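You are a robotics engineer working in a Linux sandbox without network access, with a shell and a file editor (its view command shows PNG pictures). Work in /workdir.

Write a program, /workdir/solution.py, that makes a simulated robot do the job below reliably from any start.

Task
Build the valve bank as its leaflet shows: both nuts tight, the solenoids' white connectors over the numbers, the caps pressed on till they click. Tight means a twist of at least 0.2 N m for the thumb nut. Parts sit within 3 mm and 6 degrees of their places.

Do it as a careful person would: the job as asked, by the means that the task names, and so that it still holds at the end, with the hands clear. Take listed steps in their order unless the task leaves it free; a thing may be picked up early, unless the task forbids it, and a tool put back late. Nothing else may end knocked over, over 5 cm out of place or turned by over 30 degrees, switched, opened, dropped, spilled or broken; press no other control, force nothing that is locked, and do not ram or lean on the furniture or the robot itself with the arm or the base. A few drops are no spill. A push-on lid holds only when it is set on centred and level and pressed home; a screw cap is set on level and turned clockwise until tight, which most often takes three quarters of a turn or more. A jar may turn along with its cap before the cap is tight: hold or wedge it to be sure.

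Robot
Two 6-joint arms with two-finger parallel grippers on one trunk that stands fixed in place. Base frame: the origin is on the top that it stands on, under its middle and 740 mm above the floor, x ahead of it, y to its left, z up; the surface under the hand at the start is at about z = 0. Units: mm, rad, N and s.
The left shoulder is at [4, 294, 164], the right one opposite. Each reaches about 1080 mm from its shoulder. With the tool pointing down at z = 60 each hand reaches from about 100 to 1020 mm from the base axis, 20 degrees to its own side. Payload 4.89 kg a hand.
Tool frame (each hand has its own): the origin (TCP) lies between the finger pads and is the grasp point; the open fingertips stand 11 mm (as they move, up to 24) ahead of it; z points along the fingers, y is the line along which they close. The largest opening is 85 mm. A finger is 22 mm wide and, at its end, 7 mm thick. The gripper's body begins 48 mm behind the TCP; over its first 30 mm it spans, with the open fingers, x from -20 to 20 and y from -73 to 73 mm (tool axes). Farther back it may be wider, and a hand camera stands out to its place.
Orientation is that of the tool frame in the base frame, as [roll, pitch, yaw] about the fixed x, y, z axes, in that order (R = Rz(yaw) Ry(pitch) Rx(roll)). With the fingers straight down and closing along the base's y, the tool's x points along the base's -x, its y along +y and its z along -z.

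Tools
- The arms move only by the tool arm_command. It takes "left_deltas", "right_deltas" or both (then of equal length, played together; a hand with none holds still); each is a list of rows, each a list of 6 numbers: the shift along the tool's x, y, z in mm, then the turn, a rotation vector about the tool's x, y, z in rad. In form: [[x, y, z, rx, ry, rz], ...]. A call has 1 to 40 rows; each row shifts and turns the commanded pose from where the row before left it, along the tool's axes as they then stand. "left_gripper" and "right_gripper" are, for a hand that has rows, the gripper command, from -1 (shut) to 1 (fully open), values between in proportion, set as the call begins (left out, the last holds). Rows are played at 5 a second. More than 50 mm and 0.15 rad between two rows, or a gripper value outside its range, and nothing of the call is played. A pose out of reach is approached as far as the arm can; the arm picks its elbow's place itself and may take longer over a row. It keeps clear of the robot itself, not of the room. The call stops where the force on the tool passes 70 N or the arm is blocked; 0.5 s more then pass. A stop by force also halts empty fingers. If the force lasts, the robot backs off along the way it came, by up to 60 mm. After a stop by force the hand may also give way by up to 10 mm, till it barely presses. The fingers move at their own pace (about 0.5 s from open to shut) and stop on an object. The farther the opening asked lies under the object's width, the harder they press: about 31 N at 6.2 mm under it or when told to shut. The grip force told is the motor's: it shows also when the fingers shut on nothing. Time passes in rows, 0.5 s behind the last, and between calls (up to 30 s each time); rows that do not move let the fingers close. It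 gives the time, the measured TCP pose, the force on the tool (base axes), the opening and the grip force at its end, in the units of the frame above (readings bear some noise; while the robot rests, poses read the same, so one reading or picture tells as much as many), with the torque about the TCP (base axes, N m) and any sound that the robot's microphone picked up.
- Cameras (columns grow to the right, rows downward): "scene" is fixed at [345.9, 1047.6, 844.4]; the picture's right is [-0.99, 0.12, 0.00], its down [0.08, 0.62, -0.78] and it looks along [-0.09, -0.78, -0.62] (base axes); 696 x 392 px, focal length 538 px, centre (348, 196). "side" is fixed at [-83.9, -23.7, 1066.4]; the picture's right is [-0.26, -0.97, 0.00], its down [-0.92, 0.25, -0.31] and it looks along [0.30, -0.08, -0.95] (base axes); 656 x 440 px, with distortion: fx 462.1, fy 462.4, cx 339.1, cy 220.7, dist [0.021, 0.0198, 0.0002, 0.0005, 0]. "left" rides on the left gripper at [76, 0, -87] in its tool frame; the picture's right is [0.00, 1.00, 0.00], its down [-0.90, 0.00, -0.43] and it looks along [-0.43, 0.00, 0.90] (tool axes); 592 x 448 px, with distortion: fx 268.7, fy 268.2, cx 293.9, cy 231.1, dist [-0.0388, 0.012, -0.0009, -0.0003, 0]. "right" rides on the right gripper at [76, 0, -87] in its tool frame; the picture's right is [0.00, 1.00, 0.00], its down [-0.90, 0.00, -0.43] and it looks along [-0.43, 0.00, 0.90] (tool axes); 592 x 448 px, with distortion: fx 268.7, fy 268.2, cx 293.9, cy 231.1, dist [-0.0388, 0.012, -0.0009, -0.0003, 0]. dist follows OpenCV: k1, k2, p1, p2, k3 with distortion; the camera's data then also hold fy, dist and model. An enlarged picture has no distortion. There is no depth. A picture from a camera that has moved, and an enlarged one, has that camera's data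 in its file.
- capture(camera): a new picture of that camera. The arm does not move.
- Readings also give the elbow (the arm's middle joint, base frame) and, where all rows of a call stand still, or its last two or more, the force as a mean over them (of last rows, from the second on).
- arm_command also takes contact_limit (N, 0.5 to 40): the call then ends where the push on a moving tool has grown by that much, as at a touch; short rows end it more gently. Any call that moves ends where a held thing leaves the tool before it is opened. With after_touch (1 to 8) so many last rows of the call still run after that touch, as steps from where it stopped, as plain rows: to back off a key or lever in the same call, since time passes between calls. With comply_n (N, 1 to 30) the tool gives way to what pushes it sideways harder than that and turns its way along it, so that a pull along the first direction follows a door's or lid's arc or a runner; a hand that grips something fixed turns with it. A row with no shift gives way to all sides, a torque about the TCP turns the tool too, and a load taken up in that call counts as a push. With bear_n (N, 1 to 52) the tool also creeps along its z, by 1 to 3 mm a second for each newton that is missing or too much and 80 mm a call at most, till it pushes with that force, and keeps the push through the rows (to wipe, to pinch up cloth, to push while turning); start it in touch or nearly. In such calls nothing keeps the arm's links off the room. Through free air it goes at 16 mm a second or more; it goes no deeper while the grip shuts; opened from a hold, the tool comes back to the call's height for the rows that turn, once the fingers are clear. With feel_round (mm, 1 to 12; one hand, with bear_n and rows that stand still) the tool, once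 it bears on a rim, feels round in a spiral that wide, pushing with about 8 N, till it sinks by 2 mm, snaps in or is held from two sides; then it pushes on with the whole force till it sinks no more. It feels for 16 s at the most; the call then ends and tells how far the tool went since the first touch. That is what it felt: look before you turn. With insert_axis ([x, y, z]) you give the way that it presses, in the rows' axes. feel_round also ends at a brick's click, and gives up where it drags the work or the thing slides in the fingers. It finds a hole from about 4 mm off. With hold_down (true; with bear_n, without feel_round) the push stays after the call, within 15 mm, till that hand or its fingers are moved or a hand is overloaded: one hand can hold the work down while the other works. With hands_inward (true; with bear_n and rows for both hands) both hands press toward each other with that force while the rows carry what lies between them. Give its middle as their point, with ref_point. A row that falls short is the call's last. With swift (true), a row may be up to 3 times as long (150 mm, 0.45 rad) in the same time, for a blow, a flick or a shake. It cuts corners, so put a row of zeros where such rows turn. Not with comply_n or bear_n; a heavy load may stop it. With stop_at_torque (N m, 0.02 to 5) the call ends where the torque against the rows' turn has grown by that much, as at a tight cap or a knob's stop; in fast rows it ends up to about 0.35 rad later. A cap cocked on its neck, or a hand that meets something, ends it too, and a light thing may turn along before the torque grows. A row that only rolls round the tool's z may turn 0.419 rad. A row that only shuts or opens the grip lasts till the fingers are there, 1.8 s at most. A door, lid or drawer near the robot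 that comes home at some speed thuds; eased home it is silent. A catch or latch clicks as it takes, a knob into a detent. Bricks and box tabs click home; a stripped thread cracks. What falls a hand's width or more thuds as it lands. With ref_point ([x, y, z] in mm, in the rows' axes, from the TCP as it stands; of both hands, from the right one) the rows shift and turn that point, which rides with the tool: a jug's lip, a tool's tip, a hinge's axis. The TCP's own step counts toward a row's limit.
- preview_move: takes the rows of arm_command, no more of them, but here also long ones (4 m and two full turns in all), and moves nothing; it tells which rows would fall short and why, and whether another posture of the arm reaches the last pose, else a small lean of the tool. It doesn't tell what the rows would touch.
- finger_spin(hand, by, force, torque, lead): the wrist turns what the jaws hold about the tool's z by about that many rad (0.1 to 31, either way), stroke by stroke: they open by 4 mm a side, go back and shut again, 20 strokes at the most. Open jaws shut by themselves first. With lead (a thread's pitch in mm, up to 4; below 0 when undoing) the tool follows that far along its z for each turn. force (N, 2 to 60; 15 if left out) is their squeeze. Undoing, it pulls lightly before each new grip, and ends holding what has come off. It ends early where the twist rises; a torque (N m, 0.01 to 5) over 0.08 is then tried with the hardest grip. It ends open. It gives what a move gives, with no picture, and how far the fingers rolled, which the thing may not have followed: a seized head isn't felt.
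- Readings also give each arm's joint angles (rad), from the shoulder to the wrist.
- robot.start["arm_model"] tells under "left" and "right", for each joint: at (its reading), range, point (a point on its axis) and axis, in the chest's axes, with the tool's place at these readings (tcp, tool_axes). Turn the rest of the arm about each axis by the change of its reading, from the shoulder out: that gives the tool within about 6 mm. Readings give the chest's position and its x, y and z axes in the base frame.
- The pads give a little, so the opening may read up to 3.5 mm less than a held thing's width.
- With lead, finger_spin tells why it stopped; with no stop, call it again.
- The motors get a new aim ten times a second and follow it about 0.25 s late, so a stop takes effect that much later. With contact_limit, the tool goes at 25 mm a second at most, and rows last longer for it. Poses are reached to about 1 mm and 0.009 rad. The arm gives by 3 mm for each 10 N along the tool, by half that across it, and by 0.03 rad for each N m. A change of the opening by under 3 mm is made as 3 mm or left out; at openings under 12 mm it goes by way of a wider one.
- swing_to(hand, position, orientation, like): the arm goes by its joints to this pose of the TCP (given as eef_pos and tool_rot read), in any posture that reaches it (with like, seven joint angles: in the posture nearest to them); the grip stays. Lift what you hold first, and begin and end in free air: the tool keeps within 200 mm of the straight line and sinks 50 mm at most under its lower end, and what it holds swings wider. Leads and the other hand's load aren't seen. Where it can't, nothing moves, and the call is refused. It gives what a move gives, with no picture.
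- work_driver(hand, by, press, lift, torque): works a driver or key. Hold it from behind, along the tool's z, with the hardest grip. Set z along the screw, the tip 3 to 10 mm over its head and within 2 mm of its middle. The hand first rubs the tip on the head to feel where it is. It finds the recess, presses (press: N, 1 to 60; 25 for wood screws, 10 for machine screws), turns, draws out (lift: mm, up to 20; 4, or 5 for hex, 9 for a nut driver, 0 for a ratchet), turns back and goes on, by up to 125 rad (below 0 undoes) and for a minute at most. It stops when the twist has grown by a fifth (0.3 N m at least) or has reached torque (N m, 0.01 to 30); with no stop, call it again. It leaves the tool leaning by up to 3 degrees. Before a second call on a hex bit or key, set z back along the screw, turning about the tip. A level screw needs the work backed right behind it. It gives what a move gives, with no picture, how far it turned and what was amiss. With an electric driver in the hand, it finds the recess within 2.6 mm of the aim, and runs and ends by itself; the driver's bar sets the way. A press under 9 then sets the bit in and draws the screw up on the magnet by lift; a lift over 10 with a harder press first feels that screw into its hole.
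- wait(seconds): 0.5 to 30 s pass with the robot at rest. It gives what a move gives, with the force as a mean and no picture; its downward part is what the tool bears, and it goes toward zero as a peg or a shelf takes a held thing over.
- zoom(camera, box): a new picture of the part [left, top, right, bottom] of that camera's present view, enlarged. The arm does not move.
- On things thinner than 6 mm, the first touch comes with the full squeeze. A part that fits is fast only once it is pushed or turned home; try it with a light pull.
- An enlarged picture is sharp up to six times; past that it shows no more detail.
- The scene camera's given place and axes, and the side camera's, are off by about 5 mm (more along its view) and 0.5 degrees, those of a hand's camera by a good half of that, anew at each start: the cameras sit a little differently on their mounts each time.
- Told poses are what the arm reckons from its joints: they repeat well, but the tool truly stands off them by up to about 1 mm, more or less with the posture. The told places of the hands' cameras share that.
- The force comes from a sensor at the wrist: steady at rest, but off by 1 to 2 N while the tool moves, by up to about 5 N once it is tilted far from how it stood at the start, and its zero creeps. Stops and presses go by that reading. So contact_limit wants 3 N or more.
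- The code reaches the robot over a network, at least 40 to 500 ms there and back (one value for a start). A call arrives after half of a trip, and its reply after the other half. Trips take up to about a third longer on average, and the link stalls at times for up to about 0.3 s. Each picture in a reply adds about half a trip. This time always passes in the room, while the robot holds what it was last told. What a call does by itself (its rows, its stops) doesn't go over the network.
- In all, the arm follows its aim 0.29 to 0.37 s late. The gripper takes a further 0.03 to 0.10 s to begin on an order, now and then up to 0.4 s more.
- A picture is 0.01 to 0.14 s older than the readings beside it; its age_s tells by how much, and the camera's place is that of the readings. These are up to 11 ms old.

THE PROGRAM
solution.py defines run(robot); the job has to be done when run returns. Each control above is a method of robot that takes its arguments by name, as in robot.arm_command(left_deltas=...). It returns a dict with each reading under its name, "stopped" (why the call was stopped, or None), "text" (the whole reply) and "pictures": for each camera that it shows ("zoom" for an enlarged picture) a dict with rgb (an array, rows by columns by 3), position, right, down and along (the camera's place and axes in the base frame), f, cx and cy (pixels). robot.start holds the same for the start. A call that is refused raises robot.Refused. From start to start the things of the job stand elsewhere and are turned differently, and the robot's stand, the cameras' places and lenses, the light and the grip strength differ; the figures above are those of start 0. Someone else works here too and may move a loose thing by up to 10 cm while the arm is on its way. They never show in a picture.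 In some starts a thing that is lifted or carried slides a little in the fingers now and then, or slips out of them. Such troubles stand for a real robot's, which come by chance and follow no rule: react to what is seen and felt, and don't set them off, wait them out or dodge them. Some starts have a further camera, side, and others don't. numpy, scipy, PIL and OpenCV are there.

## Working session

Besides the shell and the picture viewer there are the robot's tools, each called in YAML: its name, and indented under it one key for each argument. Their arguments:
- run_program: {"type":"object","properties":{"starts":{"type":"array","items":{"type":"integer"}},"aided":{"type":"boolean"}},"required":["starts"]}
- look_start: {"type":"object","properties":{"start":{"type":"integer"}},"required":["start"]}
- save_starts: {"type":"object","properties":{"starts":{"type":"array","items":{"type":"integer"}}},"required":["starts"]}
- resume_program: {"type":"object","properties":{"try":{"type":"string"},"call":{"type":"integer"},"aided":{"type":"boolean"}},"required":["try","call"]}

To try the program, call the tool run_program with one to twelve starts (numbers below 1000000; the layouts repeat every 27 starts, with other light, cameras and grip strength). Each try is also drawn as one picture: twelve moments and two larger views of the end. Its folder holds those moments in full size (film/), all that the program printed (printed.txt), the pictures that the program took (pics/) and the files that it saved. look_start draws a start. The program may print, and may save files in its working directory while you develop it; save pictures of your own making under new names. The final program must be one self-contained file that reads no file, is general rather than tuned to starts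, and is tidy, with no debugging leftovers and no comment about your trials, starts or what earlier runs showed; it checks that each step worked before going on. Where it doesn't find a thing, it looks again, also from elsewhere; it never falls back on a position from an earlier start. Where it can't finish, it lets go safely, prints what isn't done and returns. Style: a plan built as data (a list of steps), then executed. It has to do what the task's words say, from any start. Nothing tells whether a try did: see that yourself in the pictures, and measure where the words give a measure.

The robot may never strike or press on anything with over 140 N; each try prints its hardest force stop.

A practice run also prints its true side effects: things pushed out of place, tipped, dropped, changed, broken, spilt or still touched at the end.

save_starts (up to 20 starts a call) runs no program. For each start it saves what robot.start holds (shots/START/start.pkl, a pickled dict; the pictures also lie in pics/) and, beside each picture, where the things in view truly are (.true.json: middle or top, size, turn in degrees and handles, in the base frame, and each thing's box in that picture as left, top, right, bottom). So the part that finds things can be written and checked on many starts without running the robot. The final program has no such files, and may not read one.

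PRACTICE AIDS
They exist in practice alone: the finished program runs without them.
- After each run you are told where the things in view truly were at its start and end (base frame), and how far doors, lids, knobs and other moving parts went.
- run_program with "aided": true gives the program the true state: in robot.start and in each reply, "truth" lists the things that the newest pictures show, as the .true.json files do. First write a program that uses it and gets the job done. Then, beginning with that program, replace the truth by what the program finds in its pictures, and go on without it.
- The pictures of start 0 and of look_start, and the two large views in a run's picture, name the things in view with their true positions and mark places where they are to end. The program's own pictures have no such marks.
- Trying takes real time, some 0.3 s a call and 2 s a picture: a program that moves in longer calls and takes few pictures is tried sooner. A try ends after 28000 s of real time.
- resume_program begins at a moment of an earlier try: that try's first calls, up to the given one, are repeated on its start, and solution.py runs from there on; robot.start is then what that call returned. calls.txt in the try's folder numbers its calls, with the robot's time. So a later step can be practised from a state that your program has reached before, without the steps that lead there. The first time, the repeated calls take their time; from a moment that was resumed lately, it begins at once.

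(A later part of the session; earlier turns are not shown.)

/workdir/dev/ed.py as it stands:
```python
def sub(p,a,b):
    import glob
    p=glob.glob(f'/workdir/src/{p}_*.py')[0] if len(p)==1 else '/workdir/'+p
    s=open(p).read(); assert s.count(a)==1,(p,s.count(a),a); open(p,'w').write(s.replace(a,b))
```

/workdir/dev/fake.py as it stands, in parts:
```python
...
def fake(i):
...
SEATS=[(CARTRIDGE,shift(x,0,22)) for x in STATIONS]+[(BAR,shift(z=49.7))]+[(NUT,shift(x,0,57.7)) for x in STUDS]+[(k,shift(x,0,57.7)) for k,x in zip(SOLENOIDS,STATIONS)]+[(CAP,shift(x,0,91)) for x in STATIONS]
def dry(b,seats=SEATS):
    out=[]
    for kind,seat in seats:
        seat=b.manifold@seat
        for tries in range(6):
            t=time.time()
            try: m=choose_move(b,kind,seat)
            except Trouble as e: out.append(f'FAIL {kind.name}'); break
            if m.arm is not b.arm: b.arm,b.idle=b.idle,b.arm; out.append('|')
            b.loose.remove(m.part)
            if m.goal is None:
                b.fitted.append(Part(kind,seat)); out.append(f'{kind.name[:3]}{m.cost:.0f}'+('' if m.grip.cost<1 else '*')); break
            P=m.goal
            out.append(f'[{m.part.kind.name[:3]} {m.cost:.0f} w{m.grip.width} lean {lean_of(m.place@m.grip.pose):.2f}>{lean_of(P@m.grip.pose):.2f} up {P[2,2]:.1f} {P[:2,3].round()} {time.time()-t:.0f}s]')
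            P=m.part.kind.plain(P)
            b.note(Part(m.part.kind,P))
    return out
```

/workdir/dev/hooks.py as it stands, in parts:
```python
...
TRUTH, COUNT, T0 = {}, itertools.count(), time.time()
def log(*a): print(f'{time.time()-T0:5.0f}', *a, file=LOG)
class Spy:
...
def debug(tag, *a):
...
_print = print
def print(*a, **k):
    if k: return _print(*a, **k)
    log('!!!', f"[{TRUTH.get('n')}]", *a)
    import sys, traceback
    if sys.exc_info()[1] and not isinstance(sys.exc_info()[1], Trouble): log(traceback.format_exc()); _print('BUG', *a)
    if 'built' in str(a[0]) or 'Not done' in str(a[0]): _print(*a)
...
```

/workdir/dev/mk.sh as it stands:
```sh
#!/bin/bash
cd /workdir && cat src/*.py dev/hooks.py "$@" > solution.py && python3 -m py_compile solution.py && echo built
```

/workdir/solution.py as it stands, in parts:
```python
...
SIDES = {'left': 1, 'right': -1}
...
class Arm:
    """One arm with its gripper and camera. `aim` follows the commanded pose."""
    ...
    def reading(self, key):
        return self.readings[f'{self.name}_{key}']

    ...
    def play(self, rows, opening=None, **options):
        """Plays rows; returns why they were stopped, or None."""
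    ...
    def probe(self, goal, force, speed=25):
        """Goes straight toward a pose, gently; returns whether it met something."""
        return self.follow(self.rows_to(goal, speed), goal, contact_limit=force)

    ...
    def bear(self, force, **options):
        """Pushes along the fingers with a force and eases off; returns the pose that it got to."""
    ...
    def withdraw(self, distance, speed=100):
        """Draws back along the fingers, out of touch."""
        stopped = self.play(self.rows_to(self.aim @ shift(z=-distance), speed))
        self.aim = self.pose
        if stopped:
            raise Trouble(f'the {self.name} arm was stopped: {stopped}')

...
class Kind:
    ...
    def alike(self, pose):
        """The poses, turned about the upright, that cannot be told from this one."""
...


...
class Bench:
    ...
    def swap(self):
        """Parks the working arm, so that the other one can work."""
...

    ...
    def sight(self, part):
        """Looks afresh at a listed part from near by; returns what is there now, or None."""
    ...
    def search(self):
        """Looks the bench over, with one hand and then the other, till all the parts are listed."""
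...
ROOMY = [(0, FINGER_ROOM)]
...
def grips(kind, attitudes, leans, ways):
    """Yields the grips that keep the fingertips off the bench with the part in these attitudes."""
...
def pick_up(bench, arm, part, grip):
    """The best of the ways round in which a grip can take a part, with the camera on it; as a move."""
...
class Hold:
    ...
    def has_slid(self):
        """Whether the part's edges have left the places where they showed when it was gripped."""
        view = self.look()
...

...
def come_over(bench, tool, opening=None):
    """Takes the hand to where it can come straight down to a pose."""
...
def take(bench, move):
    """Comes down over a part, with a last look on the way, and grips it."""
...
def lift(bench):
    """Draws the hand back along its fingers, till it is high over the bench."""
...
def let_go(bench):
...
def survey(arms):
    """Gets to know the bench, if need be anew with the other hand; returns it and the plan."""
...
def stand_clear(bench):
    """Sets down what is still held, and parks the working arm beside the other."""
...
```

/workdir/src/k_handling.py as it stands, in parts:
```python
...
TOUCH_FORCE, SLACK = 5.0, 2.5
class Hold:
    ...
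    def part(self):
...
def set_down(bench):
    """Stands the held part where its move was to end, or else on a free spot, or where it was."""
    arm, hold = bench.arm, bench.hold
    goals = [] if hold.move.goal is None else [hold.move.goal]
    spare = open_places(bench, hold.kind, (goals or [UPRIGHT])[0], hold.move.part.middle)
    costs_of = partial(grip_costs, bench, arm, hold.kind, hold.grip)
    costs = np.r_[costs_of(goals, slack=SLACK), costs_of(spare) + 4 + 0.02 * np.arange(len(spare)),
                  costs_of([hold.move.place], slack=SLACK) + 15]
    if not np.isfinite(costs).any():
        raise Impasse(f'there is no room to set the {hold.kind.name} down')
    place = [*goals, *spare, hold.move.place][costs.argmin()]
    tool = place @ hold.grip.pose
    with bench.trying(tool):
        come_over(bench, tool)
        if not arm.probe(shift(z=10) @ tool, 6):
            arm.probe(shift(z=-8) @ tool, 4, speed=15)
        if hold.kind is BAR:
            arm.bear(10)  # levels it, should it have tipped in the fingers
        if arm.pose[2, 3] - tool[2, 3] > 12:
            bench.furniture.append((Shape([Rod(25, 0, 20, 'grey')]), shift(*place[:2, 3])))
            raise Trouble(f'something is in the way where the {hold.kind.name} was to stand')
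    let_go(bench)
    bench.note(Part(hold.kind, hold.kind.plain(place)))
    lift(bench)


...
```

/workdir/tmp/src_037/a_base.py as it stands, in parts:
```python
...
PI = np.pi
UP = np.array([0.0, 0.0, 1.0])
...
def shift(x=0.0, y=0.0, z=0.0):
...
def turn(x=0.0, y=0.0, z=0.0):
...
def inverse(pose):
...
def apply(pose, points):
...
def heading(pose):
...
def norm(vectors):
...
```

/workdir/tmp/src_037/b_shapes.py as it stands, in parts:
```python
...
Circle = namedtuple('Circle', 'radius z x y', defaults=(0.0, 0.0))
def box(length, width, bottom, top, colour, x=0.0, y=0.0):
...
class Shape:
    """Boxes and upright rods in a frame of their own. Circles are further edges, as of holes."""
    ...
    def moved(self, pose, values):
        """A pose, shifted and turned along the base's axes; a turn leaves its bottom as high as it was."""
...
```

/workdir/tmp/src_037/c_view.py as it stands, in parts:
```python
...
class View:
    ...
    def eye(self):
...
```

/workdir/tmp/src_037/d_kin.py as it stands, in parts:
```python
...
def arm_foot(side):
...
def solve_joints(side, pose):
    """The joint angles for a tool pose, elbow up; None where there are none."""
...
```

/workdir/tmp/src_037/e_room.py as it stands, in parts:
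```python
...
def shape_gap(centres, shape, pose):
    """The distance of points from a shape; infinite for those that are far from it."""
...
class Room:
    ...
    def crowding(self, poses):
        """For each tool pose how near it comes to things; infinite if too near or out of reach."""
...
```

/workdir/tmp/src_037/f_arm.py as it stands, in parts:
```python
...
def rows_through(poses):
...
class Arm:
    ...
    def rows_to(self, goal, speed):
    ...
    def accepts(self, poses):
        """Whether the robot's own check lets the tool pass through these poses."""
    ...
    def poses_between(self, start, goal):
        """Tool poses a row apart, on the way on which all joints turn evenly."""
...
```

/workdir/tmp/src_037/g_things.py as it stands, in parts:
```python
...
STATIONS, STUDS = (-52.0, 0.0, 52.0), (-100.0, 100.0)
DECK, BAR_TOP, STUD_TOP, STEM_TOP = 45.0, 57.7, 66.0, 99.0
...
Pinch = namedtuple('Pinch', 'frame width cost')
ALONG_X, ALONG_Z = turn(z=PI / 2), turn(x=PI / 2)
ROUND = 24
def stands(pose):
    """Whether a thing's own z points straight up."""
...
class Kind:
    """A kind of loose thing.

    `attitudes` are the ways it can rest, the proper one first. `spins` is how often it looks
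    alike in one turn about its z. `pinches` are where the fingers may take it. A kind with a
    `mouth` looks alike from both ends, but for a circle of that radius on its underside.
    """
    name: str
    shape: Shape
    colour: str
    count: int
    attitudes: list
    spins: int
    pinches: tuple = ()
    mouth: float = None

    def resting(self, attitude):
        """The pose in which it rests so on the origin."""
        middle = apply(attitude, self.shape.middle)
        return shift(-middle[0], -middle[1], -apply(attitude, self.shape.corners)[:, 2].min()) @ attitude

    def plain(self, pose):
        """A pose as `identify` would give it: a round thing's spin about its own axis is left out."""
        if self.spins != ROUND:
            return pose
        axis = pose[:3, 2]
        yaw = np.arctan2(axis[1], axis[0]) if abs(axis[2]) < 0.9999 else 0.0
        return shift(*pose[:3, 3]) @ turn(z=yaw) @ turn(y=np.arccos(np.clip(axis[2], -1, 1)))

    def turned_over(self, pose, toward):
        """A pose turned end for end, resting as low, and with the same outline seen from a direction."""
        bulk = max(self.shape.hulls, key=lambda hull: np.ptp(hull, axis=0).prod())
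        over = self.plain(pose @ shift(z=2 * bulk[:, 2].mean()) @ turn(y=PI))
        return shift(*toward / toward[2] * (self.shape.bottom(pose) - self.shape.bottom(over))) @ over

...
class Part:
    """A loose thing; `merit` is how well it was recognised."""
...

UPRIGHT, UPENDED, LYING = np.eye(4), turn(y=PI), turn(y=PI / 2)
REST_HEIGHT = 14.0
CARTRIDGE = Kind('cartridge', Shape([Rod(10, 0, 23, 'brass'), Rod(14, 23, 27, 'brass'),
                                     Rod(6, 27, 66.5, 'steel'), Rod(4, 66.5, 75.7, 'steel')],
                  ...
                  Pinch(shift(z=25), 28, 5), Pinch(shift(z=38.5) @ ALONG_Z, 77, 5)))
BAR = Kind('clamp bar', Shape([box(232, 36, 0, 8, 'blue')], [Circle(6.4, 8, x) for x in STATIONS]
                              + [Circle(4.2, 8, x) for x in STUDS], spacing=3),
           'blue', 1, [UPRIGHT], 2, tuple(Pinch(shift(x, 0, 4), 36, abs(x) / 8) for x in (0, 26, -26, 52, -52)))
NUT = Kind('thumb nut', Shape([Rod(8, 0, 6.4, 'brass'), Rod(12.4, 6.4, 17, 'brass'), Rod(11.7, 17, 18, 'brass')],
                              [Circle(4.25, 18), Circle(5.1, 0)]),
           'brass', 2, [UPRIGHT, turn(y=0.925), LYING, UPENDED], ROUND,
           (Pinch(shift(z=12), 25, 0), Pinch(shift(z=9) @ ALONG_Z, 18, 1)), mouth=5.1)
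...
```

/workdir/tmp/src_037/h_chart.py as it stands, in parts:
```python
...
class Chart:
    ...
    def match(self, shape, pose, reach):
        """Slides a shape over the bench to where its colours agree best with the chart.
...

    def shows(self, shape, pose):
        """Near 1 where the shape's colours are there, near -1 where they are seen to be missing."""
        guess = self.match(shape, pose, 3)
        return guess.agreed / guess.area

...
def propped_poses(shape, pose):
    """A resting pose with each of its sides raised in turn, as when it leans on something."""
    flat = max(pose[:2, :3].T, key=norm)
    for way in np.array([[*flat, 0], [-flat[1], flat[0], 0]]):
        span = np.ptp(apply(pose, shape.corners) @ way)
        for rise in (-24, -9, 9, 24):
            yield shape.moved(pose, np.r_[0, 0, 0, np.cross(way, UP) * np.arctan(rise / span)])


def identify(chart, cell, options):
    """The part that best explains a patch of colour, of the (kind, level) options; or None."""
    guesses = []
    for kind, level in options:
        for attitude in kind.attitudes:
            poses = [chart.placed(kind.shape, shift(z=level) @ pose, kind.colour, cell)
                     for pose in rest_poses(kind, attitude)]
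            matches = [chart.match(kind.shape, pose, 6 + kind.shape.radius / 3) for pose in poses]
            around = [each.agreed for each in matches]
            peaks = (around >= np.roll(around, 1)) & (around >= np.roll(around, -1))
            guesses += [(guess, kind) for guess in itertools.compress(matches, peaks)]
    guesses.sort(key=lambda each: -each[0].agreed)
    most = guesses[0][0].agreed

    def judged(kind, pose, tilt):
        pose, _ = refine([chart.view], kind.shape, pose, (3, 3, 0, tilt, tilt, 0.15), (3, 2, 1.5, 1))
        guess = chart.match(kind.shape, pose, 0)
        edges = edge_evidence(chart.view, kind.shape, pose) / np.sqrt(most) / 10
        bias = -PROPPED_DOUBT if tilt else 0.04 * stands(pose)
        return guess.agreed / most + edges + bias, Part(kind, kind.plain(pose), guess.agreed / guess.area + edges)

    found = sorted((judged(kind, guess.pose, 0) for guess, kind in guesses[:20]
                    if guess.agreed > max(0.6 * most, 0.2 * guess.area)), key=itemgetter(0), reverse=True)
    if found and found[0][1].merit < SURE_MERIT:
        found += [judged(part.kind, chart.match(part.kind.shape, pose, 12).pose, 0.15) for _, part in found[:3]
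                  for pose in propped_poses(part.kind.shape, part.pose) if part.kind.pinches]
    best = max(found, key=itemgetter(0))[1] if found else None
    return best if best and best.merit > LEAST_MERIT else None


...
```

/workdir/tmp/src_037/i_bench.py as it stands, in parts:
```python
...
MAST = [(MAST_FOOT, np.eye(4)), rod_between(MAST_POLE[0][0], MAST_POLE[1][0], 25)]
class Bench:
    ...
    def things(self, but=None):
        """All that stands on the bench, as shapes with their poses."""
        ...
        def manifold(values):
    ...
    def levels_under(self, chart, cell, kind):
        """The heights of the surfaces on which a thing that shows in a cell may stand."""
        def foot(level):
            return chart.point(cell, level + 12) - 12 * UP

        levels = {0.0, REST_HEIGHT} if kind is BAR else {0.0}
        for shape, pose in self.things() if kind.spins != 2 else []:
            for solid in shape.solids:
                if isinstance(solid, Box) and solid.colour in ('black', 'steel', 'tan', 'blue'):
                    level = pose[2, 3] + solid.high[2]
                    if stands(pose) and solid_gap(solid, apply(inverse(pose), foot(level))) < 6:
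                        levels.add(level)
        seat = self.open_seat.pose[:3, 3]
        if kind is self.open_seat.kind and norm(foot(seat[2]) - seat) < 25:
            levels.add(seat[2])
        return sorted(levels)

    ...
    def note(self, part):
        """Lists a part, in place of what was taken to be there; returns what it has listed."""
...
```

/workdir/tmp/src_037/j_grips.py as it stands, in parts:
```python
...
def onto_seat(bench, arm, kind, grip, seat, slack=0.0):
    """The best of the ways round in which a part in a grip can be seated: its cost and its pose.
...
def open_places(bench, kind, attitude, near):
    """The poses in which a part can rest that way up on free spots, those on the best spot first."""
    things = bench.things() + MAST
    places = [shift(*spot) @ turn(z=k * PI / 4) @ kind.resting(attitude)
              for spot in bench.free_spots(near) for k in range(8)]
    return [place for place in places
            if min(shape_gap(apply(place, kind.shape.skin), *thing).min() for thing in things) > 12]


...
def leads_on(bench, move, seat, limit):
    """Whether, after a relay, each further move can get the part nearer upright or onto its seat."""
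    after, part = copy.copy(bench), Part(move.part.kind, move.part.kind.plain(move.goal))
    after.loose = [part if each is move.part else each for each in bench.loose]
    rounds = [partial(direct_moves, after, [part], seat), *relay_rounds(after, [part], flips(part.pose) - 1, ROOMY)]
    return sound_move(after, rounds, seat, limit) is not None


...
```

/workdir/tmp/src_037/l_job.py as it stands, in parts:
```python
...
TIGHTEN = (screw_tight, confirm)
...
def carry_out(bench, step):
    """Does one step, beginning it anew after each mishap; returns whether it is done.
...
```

```bash
cd /workdir; cp -r src tmp/src_038; python3 - <<'E'
import sys; sys.path.insert(0,'dev')
from ed import sub
sub('g', """    `mouth` looks alike from both ends, but for a circle of that radius on its underside.
    \"\"\"""", """    `mouth` looks alike from both ends, but for a circle of that radius on its underside. A kind
    with a `toppling` attitude is a slab: it falls flat from there, and either face may be up.
    \"\"\"""")
sub('g', """    mouth: float = None
""", """    mouth: float = None
    toppling: np.ndarray = None
""")
sub('g', """        \"\"\"A pose as `identify` would give it: a round thing's spin about its own axis is left out.\"\"\"
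        if self.spins != ROUND:
""", """        \"\"\"A pose as `identify` gives it: of all those that look the same, always the same one.\"\"\"
        if self.toppling is not None:
            middle = shift(*self.shape.middle)
            twins = [pose] + [pose @ middle @ turn(*PI * axis) @ inverse(middle) for axis in np.eye(3)]
            return max(twins, key=lambda twin: twin[2, 2] + twin[2, 1] + 0.15 * twin[1, 0])
        if self.spins != ROUND:
""")
sub('g', """    def turned_over(self, pose, toward):""", """    def left_alone(self, pose):
        \"\"\"The pose in which it comes to rest when it is let go in the open.\"\"\"
        if self.toppling is not None and np.allclose(pose[2, :3], self.toppling[2, :3]):
            foot = shift(*min(self.shape.corners, key=pose[2, :3].dot))
            pose = pose @ foot @ inverse(self.toppling) @ inverse(foot)
        return self.plain(pose)

    def turned_over(self, pose, toward):""")
sub('g', """BAR = Kind('clamp bar', Shape([box(232, 36, 0, 8, 'blue')], [Circle(6.4, 8, x) for x in STATIONS]
                              + [Circle(4.2, 8, x) for x in STUDS], spacing=3),
           'blue', 1, [UPRIGHT], 2, tuple(Pinch(shift(x, 0, 4), 36, abs(x) / 8) for x in (0, 26, -26, 52, -52)))
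""", """BAR_HOLES = [(6.4, x) for x in STATIONS] + [(4.2, x) for x in STUDS]
BAR = Kind('clamp bar', Shape([box(232, 36, 0, 8, 'blue')],
                              [Circle(radius, z, x) for radius, x in BAR_HOLES for z in (0, 8)], spacing=3),
           'blue', 1, [UPRIGHT, TILTED, ON_EDGE], 2,
           (*(Pinch(shift(x, 0, 4), 36, abs(x) / 8) for x in (0, 26, -26, 52, -52)),
            *(Pinch(shift(x, 8, 4) @ ALONG_Z, 8, abs(x) / 8) for x in range(-78, 79, 26))), toppling=TILTED)
""")
sub('g', """UPRIGHT, UPENDED, LYING = np.eye(4), turn(y=PI), turn(y=PI / 2)
""", """UPRIGHT, UPENDED, LYING = np.eye(4), turn(y=PI), turn(y=PI / 2)
TILTED, ON_EDGE = turn(x=1.14), turn(x=PI / 2)
""")
sub('h', """    def shows(self, shape, pose):""", """    def align(self, shape, guess, step):
        \"\"\"Betters a guess that is turned off by up to a step, as far as the shape's size calls for.\"\"\"
        while step * shape.radius > 5:
            step /= 2
            poses = [shape.moved(guess.pose, [0, 0, 0, 0, 0, way * step]) for way in (-1, 1)]
            guess = max([guess] + [self.match(shape, pose, 12) for pose in poses], key=agreed)
        return guess

    def shows(self, shape, pose):""")
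sub('h', """            guesses += [(guess, kind) for guess in itertools.compress(matches, peaks)]
""", """            guesses += [(chart.align(kind.shape, guess, 0.13), kind) for guess in itertools.compress(matches, peaks)]
""")
sub('h', """        for rise in (-24, -9, 9, 24):
            yield shape.moved(pose, np.r_[0, 0, 0, np.cross(way, UP) * np.arctan(rise / span)])
""", """        for rise, sign in itertools.product((9, 24, 48, 85) if span > 150 else (9, 24), (-1, 1)):
            yield shape.moved(pose, np.r_[0, 0, 0, np.cross(way, UP) * np.arctan(sign * rise / span)])
""")
sub('i', "for shape, pose in self.things() if kind.spins != 2 else []:", "for shape, pose in self.things() if kind.pinches else []:")
sub('j', """    return [place for place in places
            if min(shape_gap(apply(place, kind.shape.skin), *thing).min() for thing in things) > 12]
""", """
    def is_clear(place):
        skin = np.vstack([apply(pose, kind.shape.skin) for pose in (place, kind.left_alone(place))])
        return min(shape_gap(skin, *thing).min() for thing in things) > 12

    return list(filter(is_clear, places))
""")
sub('j', "move.part.kind.plain(move.goal))", "move.part.kind.left_alone(move.goal))")
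sub('k', "if hold.kind is BAR:\n", "if hold.kind is BAR and stands(place):\n")
sub('k', "bench.note(Part(hold.kind, hold.kind.plain(place)))", "bench.note(Part(hold.kind, hold.kind.left_alone(place)))")
E
sed -i 's/P=m.part.kind.plain(P)/P=m.part.kind.left_alone(P)/' dev/fake.py
cat > tmp/f7.py <<'E'
# dry re-righting of the bar from random drops
exec(open('/workdir/dev/fake.py').read())
rng=np.random.default_rng(int(sys.argv[1]))
for n in range(int(sys.argv[2])):
    i=int(rng.integers(27)); b=fake(i); k=3
    for kind,seat in SEATS[:k]:
        p=[p for p in b.loose if p.kind is kind][0]; b.loose.remove(p); b.fitted.append(Part(kind,b.manifold@seat))
    kind,seat=SEATS[k]
    p=[p for p in b.loose if p.kind is kind][0]; b.loose.remove(p)
    att=[ON_EDGE,ON_EDGE,UPRIGHT][n%3]
    while True:
        xy=p.middle[:2]+rng.normal(size=2)*70
        P=shift(*xy)@turn(z=heading(p.pose)+rng.normal()*.5)@kind.resting(att)
        pts=apply(P,kind.shape.skin)
        if min(shape_gap(pts,*t).min() for t in b.things()+MAST)>2 and xy[0]>20 and min(norm(pts[:,:2]-arm_foot(s)[:2]).min() for s in (1,-1))>80: break
    b.note(Part(kind,kind.plain(P)))
    print(i,'up %.1f'%P[2,2],xy.round(),' '.join(dry(b,[SEATS[k]])),flush=True)
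E
(timeout 500 python3 tmp/f7.py 1 12 > tmp/o1.txt 2>&1 &) ; timeout 500 python3 tmp/f7.py 2 12; sleep 5; cat tmp/o1.txt
```

```text
22 up 0.0 [185. 251.] [cla 3 w8 lean 0.00>0.43 up 0.4 [ 348. -451.] 0s] cla6*
7 up 0.0 [150. 391.] [cla 14 w8 lean 0.17>0.46 up 0.4 [149.  46.] 4s] cla6*
18 up 1.0 [255. 364.] cla8*
24 up 0.0 [104. 141.] [cla 2 w8 lean 0.00>0.43 up 0.4 [249. 196.] 0s] cla5*
11 up 0.0 [195. 265.] [cla 3 w8 lean 0.00>0.43 up 0.4 [ 149. -179.] 1s] | cla8*
16 up 1.0 [184. 229.] cla5*
14 up 0.0 [132. 166.] | [cla 7 w8 lean 0.00>0.43 up 0.4 [ 167. -207.] 1s] cla5*
26 up 0.0 [193. 365.] [cla 6 w8 lean 0.35>0.55 up 0.4 [149.  46.] 1s] cla6*
13 up 1.0 [126. 342.] FAIL clamp bar
2 up 0.0 [276. 320.] [cla 2 w8 lean 0.00>0.43 up 0.4 [145. 175.] 1s] cla4*
15 up 0.0 [186. 390.] FAIL clamp bar
11 up 1.0 [158. 502.] FAIL clamp bar
12 up 0.0 [156. 396.] | [cla 19 w8 lean 0.52>0.67 up 0.4 [ 145. -183.] 13s] cla5*
13 up 0.0 [128. 115.] | [cla 5 w8 lean 0.00>0.43 up 0.4 [ 391. -379.] 1s] cla5*
3 up 1.0 [234. 206.] cla5*
6 up 0.0 [ 43. 243.] FAIL clamp bar
3 up 0.0 [220. 342.] [cla 2 w8 lean 0.00>0.43 up 0.4 [ 323. -501.] 0s] cla6*
2 up 1.0 [190. 276.] cla9*
3 up 0.0 [ 51. 132.] [cla 3 w8 lean 0.17>0.46 up 0.4 [ 323. -501.] 0s] cla6*
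8 up 0.0 [179. 259.] [cla 3 w8 lean 0.17>0.46 up 0.4 [ 195. -200.] 0s] cla9*
18 up 1.0 [160. 414.] FAIL clamp bar
17 up 0.0 [245. 111.] [cla 3 w8 lean 0.17>0.46 up 0.4 [149. -29.] 0s] cla6*
1 up 0.0 [ 75. 165.] | [cla 5 w8 lean 0.17>0.46 up 0.4 [ 142. -132.] 1s] cla5*
17 up 1.0 [155. 193.] cla5*
```

```bash
cd /workdir; for r in runs/033_start* runs/037_start* runs/032_start*; do echo -n "${r##*_start}:$(grep -m1 gripped $r/log.txt | sed -E 's/.* g ([0-9.]+).*/\1/') "; done; echo; grep -h -B3 -A1 'bar has slid' runs/03[237]*/log.txt | grep -E 'gripped|gauge' | cut -c1-170 | head -20; grep -h 'near.*clamp' runs/03[237]*/log.txt | cut -c1-130 | awk '{print $10,$11,$12,$13,$14,$15,$16}' | head -60 | tr '\n' ';'
```

```text
108:25.7 109:42.1 111:45.0 112:32.9 113:32.6 114:26.0 115:43.2 116:23.9 117:28.7 119:27.6 120:40.6 126:37.4 137:30.0 145:28.2 149:37.6 150:31.1 151:27.0 152:36.7 154:35.4 155:26.6 156:42.6 157:28.0 158:28.0 159:31.1 10:40.7 14:30.5 18:39.0 19:35.6 2:26.3 20:24.5 21:41.3 22:37.1 23:33.7 24:23.9 25:33.8 26:44.5 
  305 [155] gripped033 w 35.9 g 31.2 fit [ 0.1 -0.2] s 0.83 off [-0.  -0.1  0.1] slide [ 0.4 -0.7] -0.3 s 0.93 true [-0.3  0.6 -0. ] -80.0 0
  315 [160] gauge034 w 35.9 still 0.10 of 60 med 1.02 slide [-1.2 -1.3] 3.3 s 0.18 true [ 0.2  0.4 -1.6] -90.0 18
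  547 [292] gripped054 w 36.0 g 37.0 fit [0.2 0. ] s 0.78 off [-0.3 -0.2  0.7] slide [-0.1 -0. ] 0.4 s 0.79 true [-0.3  1.   0.3] -90.0 0
  558 [297] gauge055 w 36.0 still 0.32 of 34 med 0.63 slide [-0.2 -1.2] 0.4 s 0.87 true [-0.4  0.5  0.7] -90.0 0
  440 [156] gripped033 w 36.0 g 41.6 fit [0.8 0.4] s 0.81 off [ 0.8 -0.9  0.1] slide [ 0.2 -0.5] -0.5 s 0.94 None
  457 [161] gauge034 w 36.0 still 0.33 of 54 med 1.01 slide [-0.5  3.4] 6.8 s 0.79 None
  425 [155] gripped033 w 36.0 g 37.3 fit [ 0.3 -0. ] s 0.87 off [ 0.4 -0.3  1.3] slide [ 0.3 -0.7] -0.3 s 0.94 None
  447 [160] gauge034 w 36.0 still 0.15 of 54 med 0.83 slide [-1.9 -0.3] 2.1 s 0.18 None
  511 [196] gripped041 w 35.9 g 26.7 fit [0.3 0.1] s 0.95 off [ 0.4 -0.3  0.4] slide [ 0.1 -0.4] 0.1 s 0.98 None
  530 [201] gauge042 w 35.9 still 0.16 of 45 med 1.04 slide [0.  2.4] -0.1 s 0.80 None
0.00 [241. 269. 14.] fit [-0.2 -0.6];0.00 [169.8 259.6 14. ] fit [;0.00 [345.8 271.2 0. ] fit [0.1;0.00 [179.9 313.1 14. ] fit [-0.2;0.00 [256.3 277.5 14. ] fit [0.7;0.00 [222.5 336.6 14. ] fit [-0.1;0.00 [232.5 301.5 14. ] fit [0.4;0.00 [192.3 230.4 14. ] fit [-0.2;0.00 [240.2 218.8 14. ] fit [0.2;0.00 [254.5 -54. 49.7] fit [ 0.;0.00 [145. 119.8 0. ] fit [-0.1;0.00 [104.4 181.9 14. ] fit [-0.7;0.00 relay [184.8 169.8 14. ] fit;0.00 [181.3 169.3 14. ] fit [;0.00 [188.7 169.4 14. ] fit [0.6;0.00 [230. 267.9 14. ] fit [;0.00 [250.7 325.8 14. ] fit [-0.2;0.00 [200.5 257.5 14. ] fit [-0.;0.00 [121.1 229.2 14. ] fit [0.4;0.00 [126. -52.5 0. ] fit [;0.00 [174.4 206. 14. ] fit [-0.6;0.00 [245.3 312. 14. ] fit [0.;0.00 [162.4 233.1 14. ] fit [-0.4;0.00 [215.8 201. 14. ] fit [;0.00 [211. 332.2 14. ] fit [0.3;0.00 [228.1 309. 14. ] fit [;0.00 [180.1 183.7 14. ] fit [-0.;0.00 [248.6 341.3 14. ] fit [-0.2;0.00 [201.1 336.5 14. ] fit [-0.2;0.00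 [179.7 313.1 14. ] fit [0.;0.00 [222.3 335.9 14. ] fit [-0.1;0.00 [242. 269.9 14. ] fit [0.1;0.00 [254.3 -3.5 49.7] fit [ 0.2;0.00 [169.7 259.4 14. ] fit [-0.2;0.00 [345.5 421.1 0. ] fit [;0.00 [227.9 323.3 14. ] fit [0.2;0.00 [236. 196.4 14. ] fit [-0.1;0.00 [236.2 196. 14. ] fit [-0.4;0.00 [145.5 170.7 0. ] fit [0.2;0.00 [246.7 227.9 14. ] fit [0.3;0.00 [255.6 277.3 14. ] fit [0.2;0.00 [231.8 300.2 14. ] fit [-0.1;0.00 [191.8 230. 14. ] fit [0.5;0.00 [184.1 231.6 14. ] fit [0.;0.00 [240.4 219.2 14. ] fit [;0.00 [104.8 181.2 14. ] fit [-0.7;0.00 [183.6 170.5 14. ] fit [-0.;
```

```bash
cd /workdir; cat tmp/r_go.py; cat > tmp/r_off.py <<'E'

def off_run(robot):
    bench, plan = survey([Arm(robot, name) for name in SIDES])
    bench.search()
    arm = bench.arm
    for x in (52, 78, 104):
        bar = [p for p in bench.loose if p.kind is BAR][0]
        BAR.pinches = (Pinch(shift(x, 0, 4), 36, 0),)
        grip = next(grips(BAR, [UPRIGHT], [0.0], ROOMY))
        move = min((pick_up(bench, a, bar, grip) for a in (bench.arm, bench.idle)), key=cost)
        if move.arm is not bench.arm: bench.swap()
        arm = bench.arm
        come_over(bench, move.place @ grip.pose, grip.opening)
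        seen = bench.sight(bar); place = min(BAR.alike(seen.pose), key=partial(apart, move.place))
        log('before', arm.reading('wrist_force'), arm.reading('ft_torque'))
        take(bench, move._replace(part=seen, place=place))
        arm.withdraw(40); arm.play([np.zeros(6)] * 10)
        log('x', x, arm.reading('wrist_force'), arm.reading('ft_torque'), 'slid', bench.hold.has_slid())
        arm.probe(arm.aim @ shift(z=45), 6); arm.bear(10); p = bench.hold.part; let_go(bench); bench.note(Part(BAR, place)); lift(bench)
    stand_clear(bench)
def run(robot):
    try: off_run(Spy(robot))
    except SystemExit: _print('dev time cap')
E
dev/mk.sh tmp/r_off.py
```

```text
def resumed(robot):
    bench, plan = survey([Arm(robot, name) for name in SIDES])
    log("heading", heading(bench.manifold))
    if heading(bench.manifold) > 0: bench.manifold = bench.manifold @ turn(z=PI)
    for step in plan[:SKIP]:
        if step.actions is not THREAD: bench.fitted.append(Part(step.kind, bench.manifold @ step.seat))
    for step in plan[SKIP:UPTO]:
        ok = carry_out(bench, step); debug('done', step)
        if not ok: break
    stand_clear(bench)
def run(robot):
    try: resumed(Spy(robot))
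    except SystemExit: _print('dev time cap')
TRUTH['cap'] = 2400
SKIP, UPTO = 6, 8
built
```

run_program:
  starts: [116]
  aided: true

```text
start 116: the program crashed; ended at 59 s after 48 calls; force stops 0; side effects: none; picture: runs/039_start116/film.png
truly, at the start (base frame, mm): valve cartridge middle [222.0, 139.0, 45.0], turned -103.0 degrees; valve cartridge middle [94.0, 140.0, 39.0], turned -157.0 degrees; valve cartridge middle [113.0, 306.0, 39.0], turned -127.0 degrees; clamp bar middle [228.0, 310.0, 18.0], turned -89.0 degrees; red solenoid middle [134.0, -118.0, 16.0], turned 125.0 degrees; black solenoid middle [102.0, 6.0, 16.0], turned -95.0 degrees; green solenoid middle [403.0, -388.0, 16.0], turned 86.0 degrees; thumb nut middle [260.0, -275.0, 9.0], turned -152.0 degrees; thumb nut middle [255.0, -387.0, 9.0], turned -14.0 degrees; solenoid cap middle [164.0, 88.0, 8.0], turned 80.0 degrees; solenoid cap middle [267.0, -481.0, 8.0], turned 44.0 degrees; solenoid cap middle [91.0, -262.0, 8.0], turned 149.0 degrees; stock carton middle [599.0, 314.0, 45.0], turned -91.0 degrees; stock carton middle [599.0, 494.0, 60.0], turned -90.0 degrees; stock carton middle [599.0, -320.0, 50.0], turned -90.0 degrees; valve bank leaflet middle [504.0, -3.0, 133.0], turned -88.0 degrees
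truly, at the end (base frame, mm): valve cartridge middle [222.0, 139.0, 45.0], turned -103.0 degrees; valve cartridge middle [94.0, 140.0, 39.0], turned -157.0 degrees; valve cartridge middle [113.0, 306.0, 39.0], turned -127.0 degrees; clamp bar middle [228.0, 310.0, 18.0], turned -89.0 degrees; red solenoid middle [134.0, -118.0, 16.0], turned 125.0 degrees; black solenoid middle [102.0, 6.0, 16.0], turned -95.0 degrees; green solenoid middle [403.0, -388.0, 16.0], turned 86.0 degrees; thumb nut middle [260.0, -275.0, 9.0], turned -152.0 degrees; thumb nut middle [255.0, -387.0, 9.0], turned -14.0 degrees; solenoid cap middle [164.0, 88.0, 8.0], turned 80.0 degrees; solenoid cap middle [267.0, -481.0, 8.0], turned 44.0 degrees; solenoid cap middle [91.0, -262.0, 8.0], turned 149.0 degrees; valve bank leaflet middle [504.0, -3.0, 133.0], turned -88.0 degrees
Traceback (most recent call last):
  File "solution.py", line 2275, in run
    try: off_run(Spy(robot))
         ~~~~~~~^^^^^^^^^^^^
  File "solution.py", line 2257, in off_run
    bench.search()
    ~~~~~~~~~~~~^^
  File "solution.py", line 1540, in search
    self.observe()
    ~~~~~~~~~~~~^^
  File "solution.py", line 1466, in observe
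    part = self.examine(chart, cell, colours[0])
  File "solution.py", line 1451, in examine
    for level in self.levels_under(close, cell, kind)])
                 ~~~~~~~~~~~~~~~~~^^^^^^^^^^^^^^^^^^^
  File "solution.py", line 1435, in levels_under
    seat = self.open_seat.pose[:3, 3]
           ^^^^^^^^^^^^^^^^^^^
AttributeError: 'NoneType' object has no attribute 'pose'
```

```bash
cd /workdir; sed -i 's/^    bench.search()/    bench.open_seat = Part(CARTRIDGE, bench.manifold @ plan[0].seat); bench.search()/' tmp/r_off.py; dev/mk.sh tmp/r_off.py; (python3 tmp/i1.py 0 '/workdir/runs/032_start2[0-6]/id*.pkl' > tmp/o0.txt 2>&1 &)
```

```text
built
```

run_program:
  starts: [116]
  aided: true

```text
start 116: the program ran to its end; ended at 180 s after 126 calls; force stops 0; side effects: none; picture: runs/040_start116/film.png
truly, at the start (base frame, mm): valve cartridge middle [222.0, 139.0, 45.0], turned -103.0 degrees; valve cartridge middle [94.0, 140.0, 39.0], turned -157.0 degrees; valve cartridge middle [113.0, 306.0, 39.0], turned -127.0 degrees; clamp bar middle [228.0, 310.0, 18.0], turned -89.0 degrees; red solenoid middle [134.0, -118.0, 16.0], turned 125.0 degrees; black solenoid middle [102.0, 6.0, 16.0], turned -95.0 degrees; green solenoid middle [403.0, -388.0, 16.0], turned 86.0 degrees; thumb nut middle [260.0, -275.0, 9.0], turned -152.0 degrees; thumb nut middle [255.0, -387.0, 9.0], turned -14.0 degrees; solenoid cap middle [164.0, 88.0, 8.0], turned 80.0 degrees; solenoid cap middle [267.0, -481.0, 8.0], turned 44.0 degrees; solenoid cap middle [91.0, -262.0, 8.0], turned 149.0 degrees; stock carton middle [599.0, 314.0, 45.0], turned -91.0 degrees; stock carton middle [599.0, 494.0, 60.0], turned -90.0 degrees; stock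 carton middle [599.0, -320.0, 50.0], turned -90.0 degrees; valve bank leaflet middle [504.0, -3.0, 133.0], turned -88.0 degrees
truly, at the end (base frame, mm): valve cartridge middle [222.0, 139.0, 45.0], turned -103.0 degrees; valve cartridge middle [94.0, 140.0, 39.0], turned -157.0 degrees; valve cartridge middle [113.0, 306.0, 39.0], turned -127.0 degrees; clamp bar middle [228.0, 311.0, 18.0], turned -89.0 degrees; red solenoid middle [134.0, -118.0, 16.0], turned 125.0 degrees; black solenoid middle [102.0, 6.0, 16.0], turned -95.0 degrees; green solenoid middle [403.0, -388.0, 16.0], turned 86.0 degrees; thumb nut middle [260.0, -275.0, 9.0], turned -152.0 degrees; thumb nut middle [255.0, -387.0, 9.0], turned -14.0 degrees; solenoid cap middle [164.0, 88.0, 8.0], turned 80.0 degrees; solenoid cap middle [267.0, -481.0, 8.0], turned 44.0 degrees; solenoid cap middle [91.0, -262.0, 8.0], turned 149.0 degrees
```

```bash
cd /workdir; grep -E 'before| x |gauge|gripped|blue' runs/040_start116/log.txt | cut -c1-190; cat tmp/o0.txt | cut -c1-170
```

```text
  104 id 0 blue [225. 313.] -> ('clamp bar', array([226.6, 308.5,  18. ]), 0, 90, 1.45)
  159 id 13 blue [227. 326.] -> ('clamp bar', array([226.9, 308.1,  18. ]), 0, 90, 1.16)
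  159 before [0.0, 0.0, 0.0] [0.01, -0.01, 0.01]
  180 [73] gripped015 w 36.1 g 24.3 fit [-0.1 -0.1] s 0.97 off [ 0.2  0.1 -0.1] slide [-0.1  0.2] -0.2 s 0.96 true [-0.5  2.  -0. ] -89.0 0
  191 [76] gauge016 w 36.1 still 1.00 of 57 med 0.04 slide [-0.2  0.4] -0.2 s 0.92 true [-0.4  2.8  0.1] -89.0 0
  191 x 52 [0.1, 0.4, -1.9] [0.03, 0.02, -0.01] slid False
  218 id 17 blue [227. 338.] -> ('clamp bar', array([227.4, 308.4,  18. ]), 0, 91, 1.04)
  218 before [0.1, 0.0, 0.0] [0.0, 0.01, -0.01]
  235 [92] gripped019 w 36.1 g 24.2 fit [-0.1  0.1] s 0.93 off [-0.3  0.   0.5] slide [0. 0.] -0.3 s 0.95 true [ 0.5  2.8 -0. ] -89.0 0
  243 [95] gauge020 w 36.1 still 0.94 of 49 med 0.05 slide [0.  0.1] -0.3 s 0.96 true [-0.4  2.7  0.4] -89.0 0
  243 x 78 [0.0, 0.0, -1.9] [0.13, 0.0, 0.01] slid False
  281 id 21 blue [229. 267.] -> ('clamp bar', array([228.2, 310.2,  18. ]), 0, 90, 0.87)
  281 before [0.2, -0.5, 0.1] [0.08, 0.02, 0.02]
  301 [116] gripped023 w 36.1 g 23.7 fit [ 0.2 -0.4] s 0.98 off [-0.4  0.4  0.1] slide [ 0.  -0.2] 0.3 s 0.98 true [-0.2  1.3 -0. ] -89.0 0
  311 [119] gauge024 w 36.1 still 0.26 of 43 med 0.67 slide [ 0.9 -0.5] -11.2 s 0.88 true [  0.1  -1.  -21.3] -89.0 12
  311 x 104 [0.2, -0.6, -1.9] [-0.08, 0.03, 0.01] slid True
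dir/runs/032_start24/id025.pkl 261 ('cartridge', 0) -> ('cartridge', array([299., -53.,  38.]), 1.12) [3. 0. 0.]
clamp bar 7 merit [1.18 1.26 1.35] err near 1.1 far 3.4
rack 8 merit [1.11 1.14 1.19] err near 0.0 far 0.0
bar rest 2 merit [1.1  1.11 1.14] err near 0.0 far 0.0
cartridge 23 merit [1.38 1.54 1.63] err near 2.0 far 2.5
thumb nut 29 merit [1.16 1.18 1.45] err near 1.7 far 2.9
cap 27 merit [1.18 1.19 1.23] err near 1.4 far 3.2
red solenoid 6 merit [1.28 1.28 1.29] err near 1.8 far 2.4
black solenoid 9 merit [1.32 1.34 1.41] err near 1.1 far 2.9
green solenoid 8 merit [1.03 1.11 1.22] err near 1.2 far 1.7
119 183.31939482688904
```

```bash
cd /workdir; python3 - <<'E'
import sys; sys.path.insert(0,'dev')
from ed import sub
sub('g', """           (*(Pinch(shift(x, 0, 4), 36, abs(x) / 8) for x in (0, 26, -26, 52, -52)),
            *(Pinch(shift(x, 8, 4) @ ALONG_Z, 8, abs(x) / 8) for x in range(-78, 79, 26))), toppling=TILTED)
""", """           tuple(Pinch(shift(x) @ frame, width, abs(x) / 8) for x in range(-78, 79, 26)
                 for frame, width in ((shift(z=4), 36), (shift(0, 8, 4) @ ALONG_Z, 8))), toppling=TILTED)
""")
E
cat > tmp/r_drop.py <<'E'

def toss(bench, step):
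    arm, rng = bench.arm, TRUTH['rng']
    lift(bench)
    seat = bench.manifold @ step.seat
    _, place = onto_seat(bench, arm, step.kind, bench.hold.grip, seat, SLACK)
    goal = shift(z=STEM_TOP + 40 - seat[2, 3]) @ place @ bench.hold.grip.pose
    poses = arm.poses_between(arm.joints, solve_joints(arm.side, goal))
    room = bench.room(arm, arm.opening, load=apply(bench.hold.held, step.kind.shape.skin), floor=90)
    if not np.isfinite(room.crowding(poses)).all() or not arm.accepts(poses): poses = [arm.aim @ shift(x=1)]
    rows = np.vstack([arm.rows_to(poses[0], np.inf), *rows_through(poses)])[:40]
    k = int(rng.integers(0, len(rows)))
    if k: arm.play(rows[:k])
    where = bench.hold.part.middle
    arm.play(rows[k:k + 3], bench.hold.grip.width + 14); bench.hold = None
    arm.play([np.zeros(6)] * 5)
    arm.robot.capture(camera='scene'); T = list(TRUTH['last']); arm.robot.capture(camera=arm.name); T += TRUTH['last']
    word = step.kind.name.split()[-1]
    T = {tuple(np.round(t['centre'])): t for t in T if t['name'].endswith(word) and (word != 'solenoid' or t['name'] == step.kind.name)}
    log('=== TOSSED', step.kind.name, 'from', where.round(), [(np.round(t['centre']).astype(int).tolist(), round(t['yaw']), t['tilt']) for t in T.values()])
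def drop_run(robot):
    bench, plan = survey([Arm(robot, name) for name in SIDES])
    TRUTH['rng'] = np.random.default_rng(int(abs(bench.manifold[1, 3]) * 1000))
    for step in plan[:UPTO]:
        if step.kind is NUT and NO_NUTS and not TOSSES.get('thumb nut'): continue
        for _ in range(TOSSES.get(step.kind.name, 0) * (step.actions is not TIGHTEN)):
            if not carry_out(bench, step._replace(actions=(fetch, toss))): log('=== STUCK'); return stand_clear(bench)
        ok = carry_out(bench, step); debug('done', step)
        if not ok: log('=== STUCK'); break
    stand_clear(bench)
def run(robot):
    try: drop_run(Spy(robot))
    except SystemExit: _print('dev time cap')
TRUTH['cap'] = 2700
NO_NUTS = True
UPTO, TOSSES = 4, {'clamp bar': 12}
E
(timeout 500 python3 tmp/f7.py 1 12 > tmp/o1.txt 2>&1 &) ; timeout 500 python3 tmp/f7.py 2 12 | grep FAIL; sleep 15; grep FAIL tmp/o1.txt; dev/mk.sh tmp/r_drop.py
```

```text
13 up 1.0 [126. 342.] FAIL clamp bar
15 up 0.0 [186. 390.] FAIL clamp bar
11 up 1.0 [158. 502.] FAIL clamp bar
6 up 0.0 [ 43. 243.] FAIL clamp bar
18 up 1.0 [160. 414.] FAIL clamp bar
built
```

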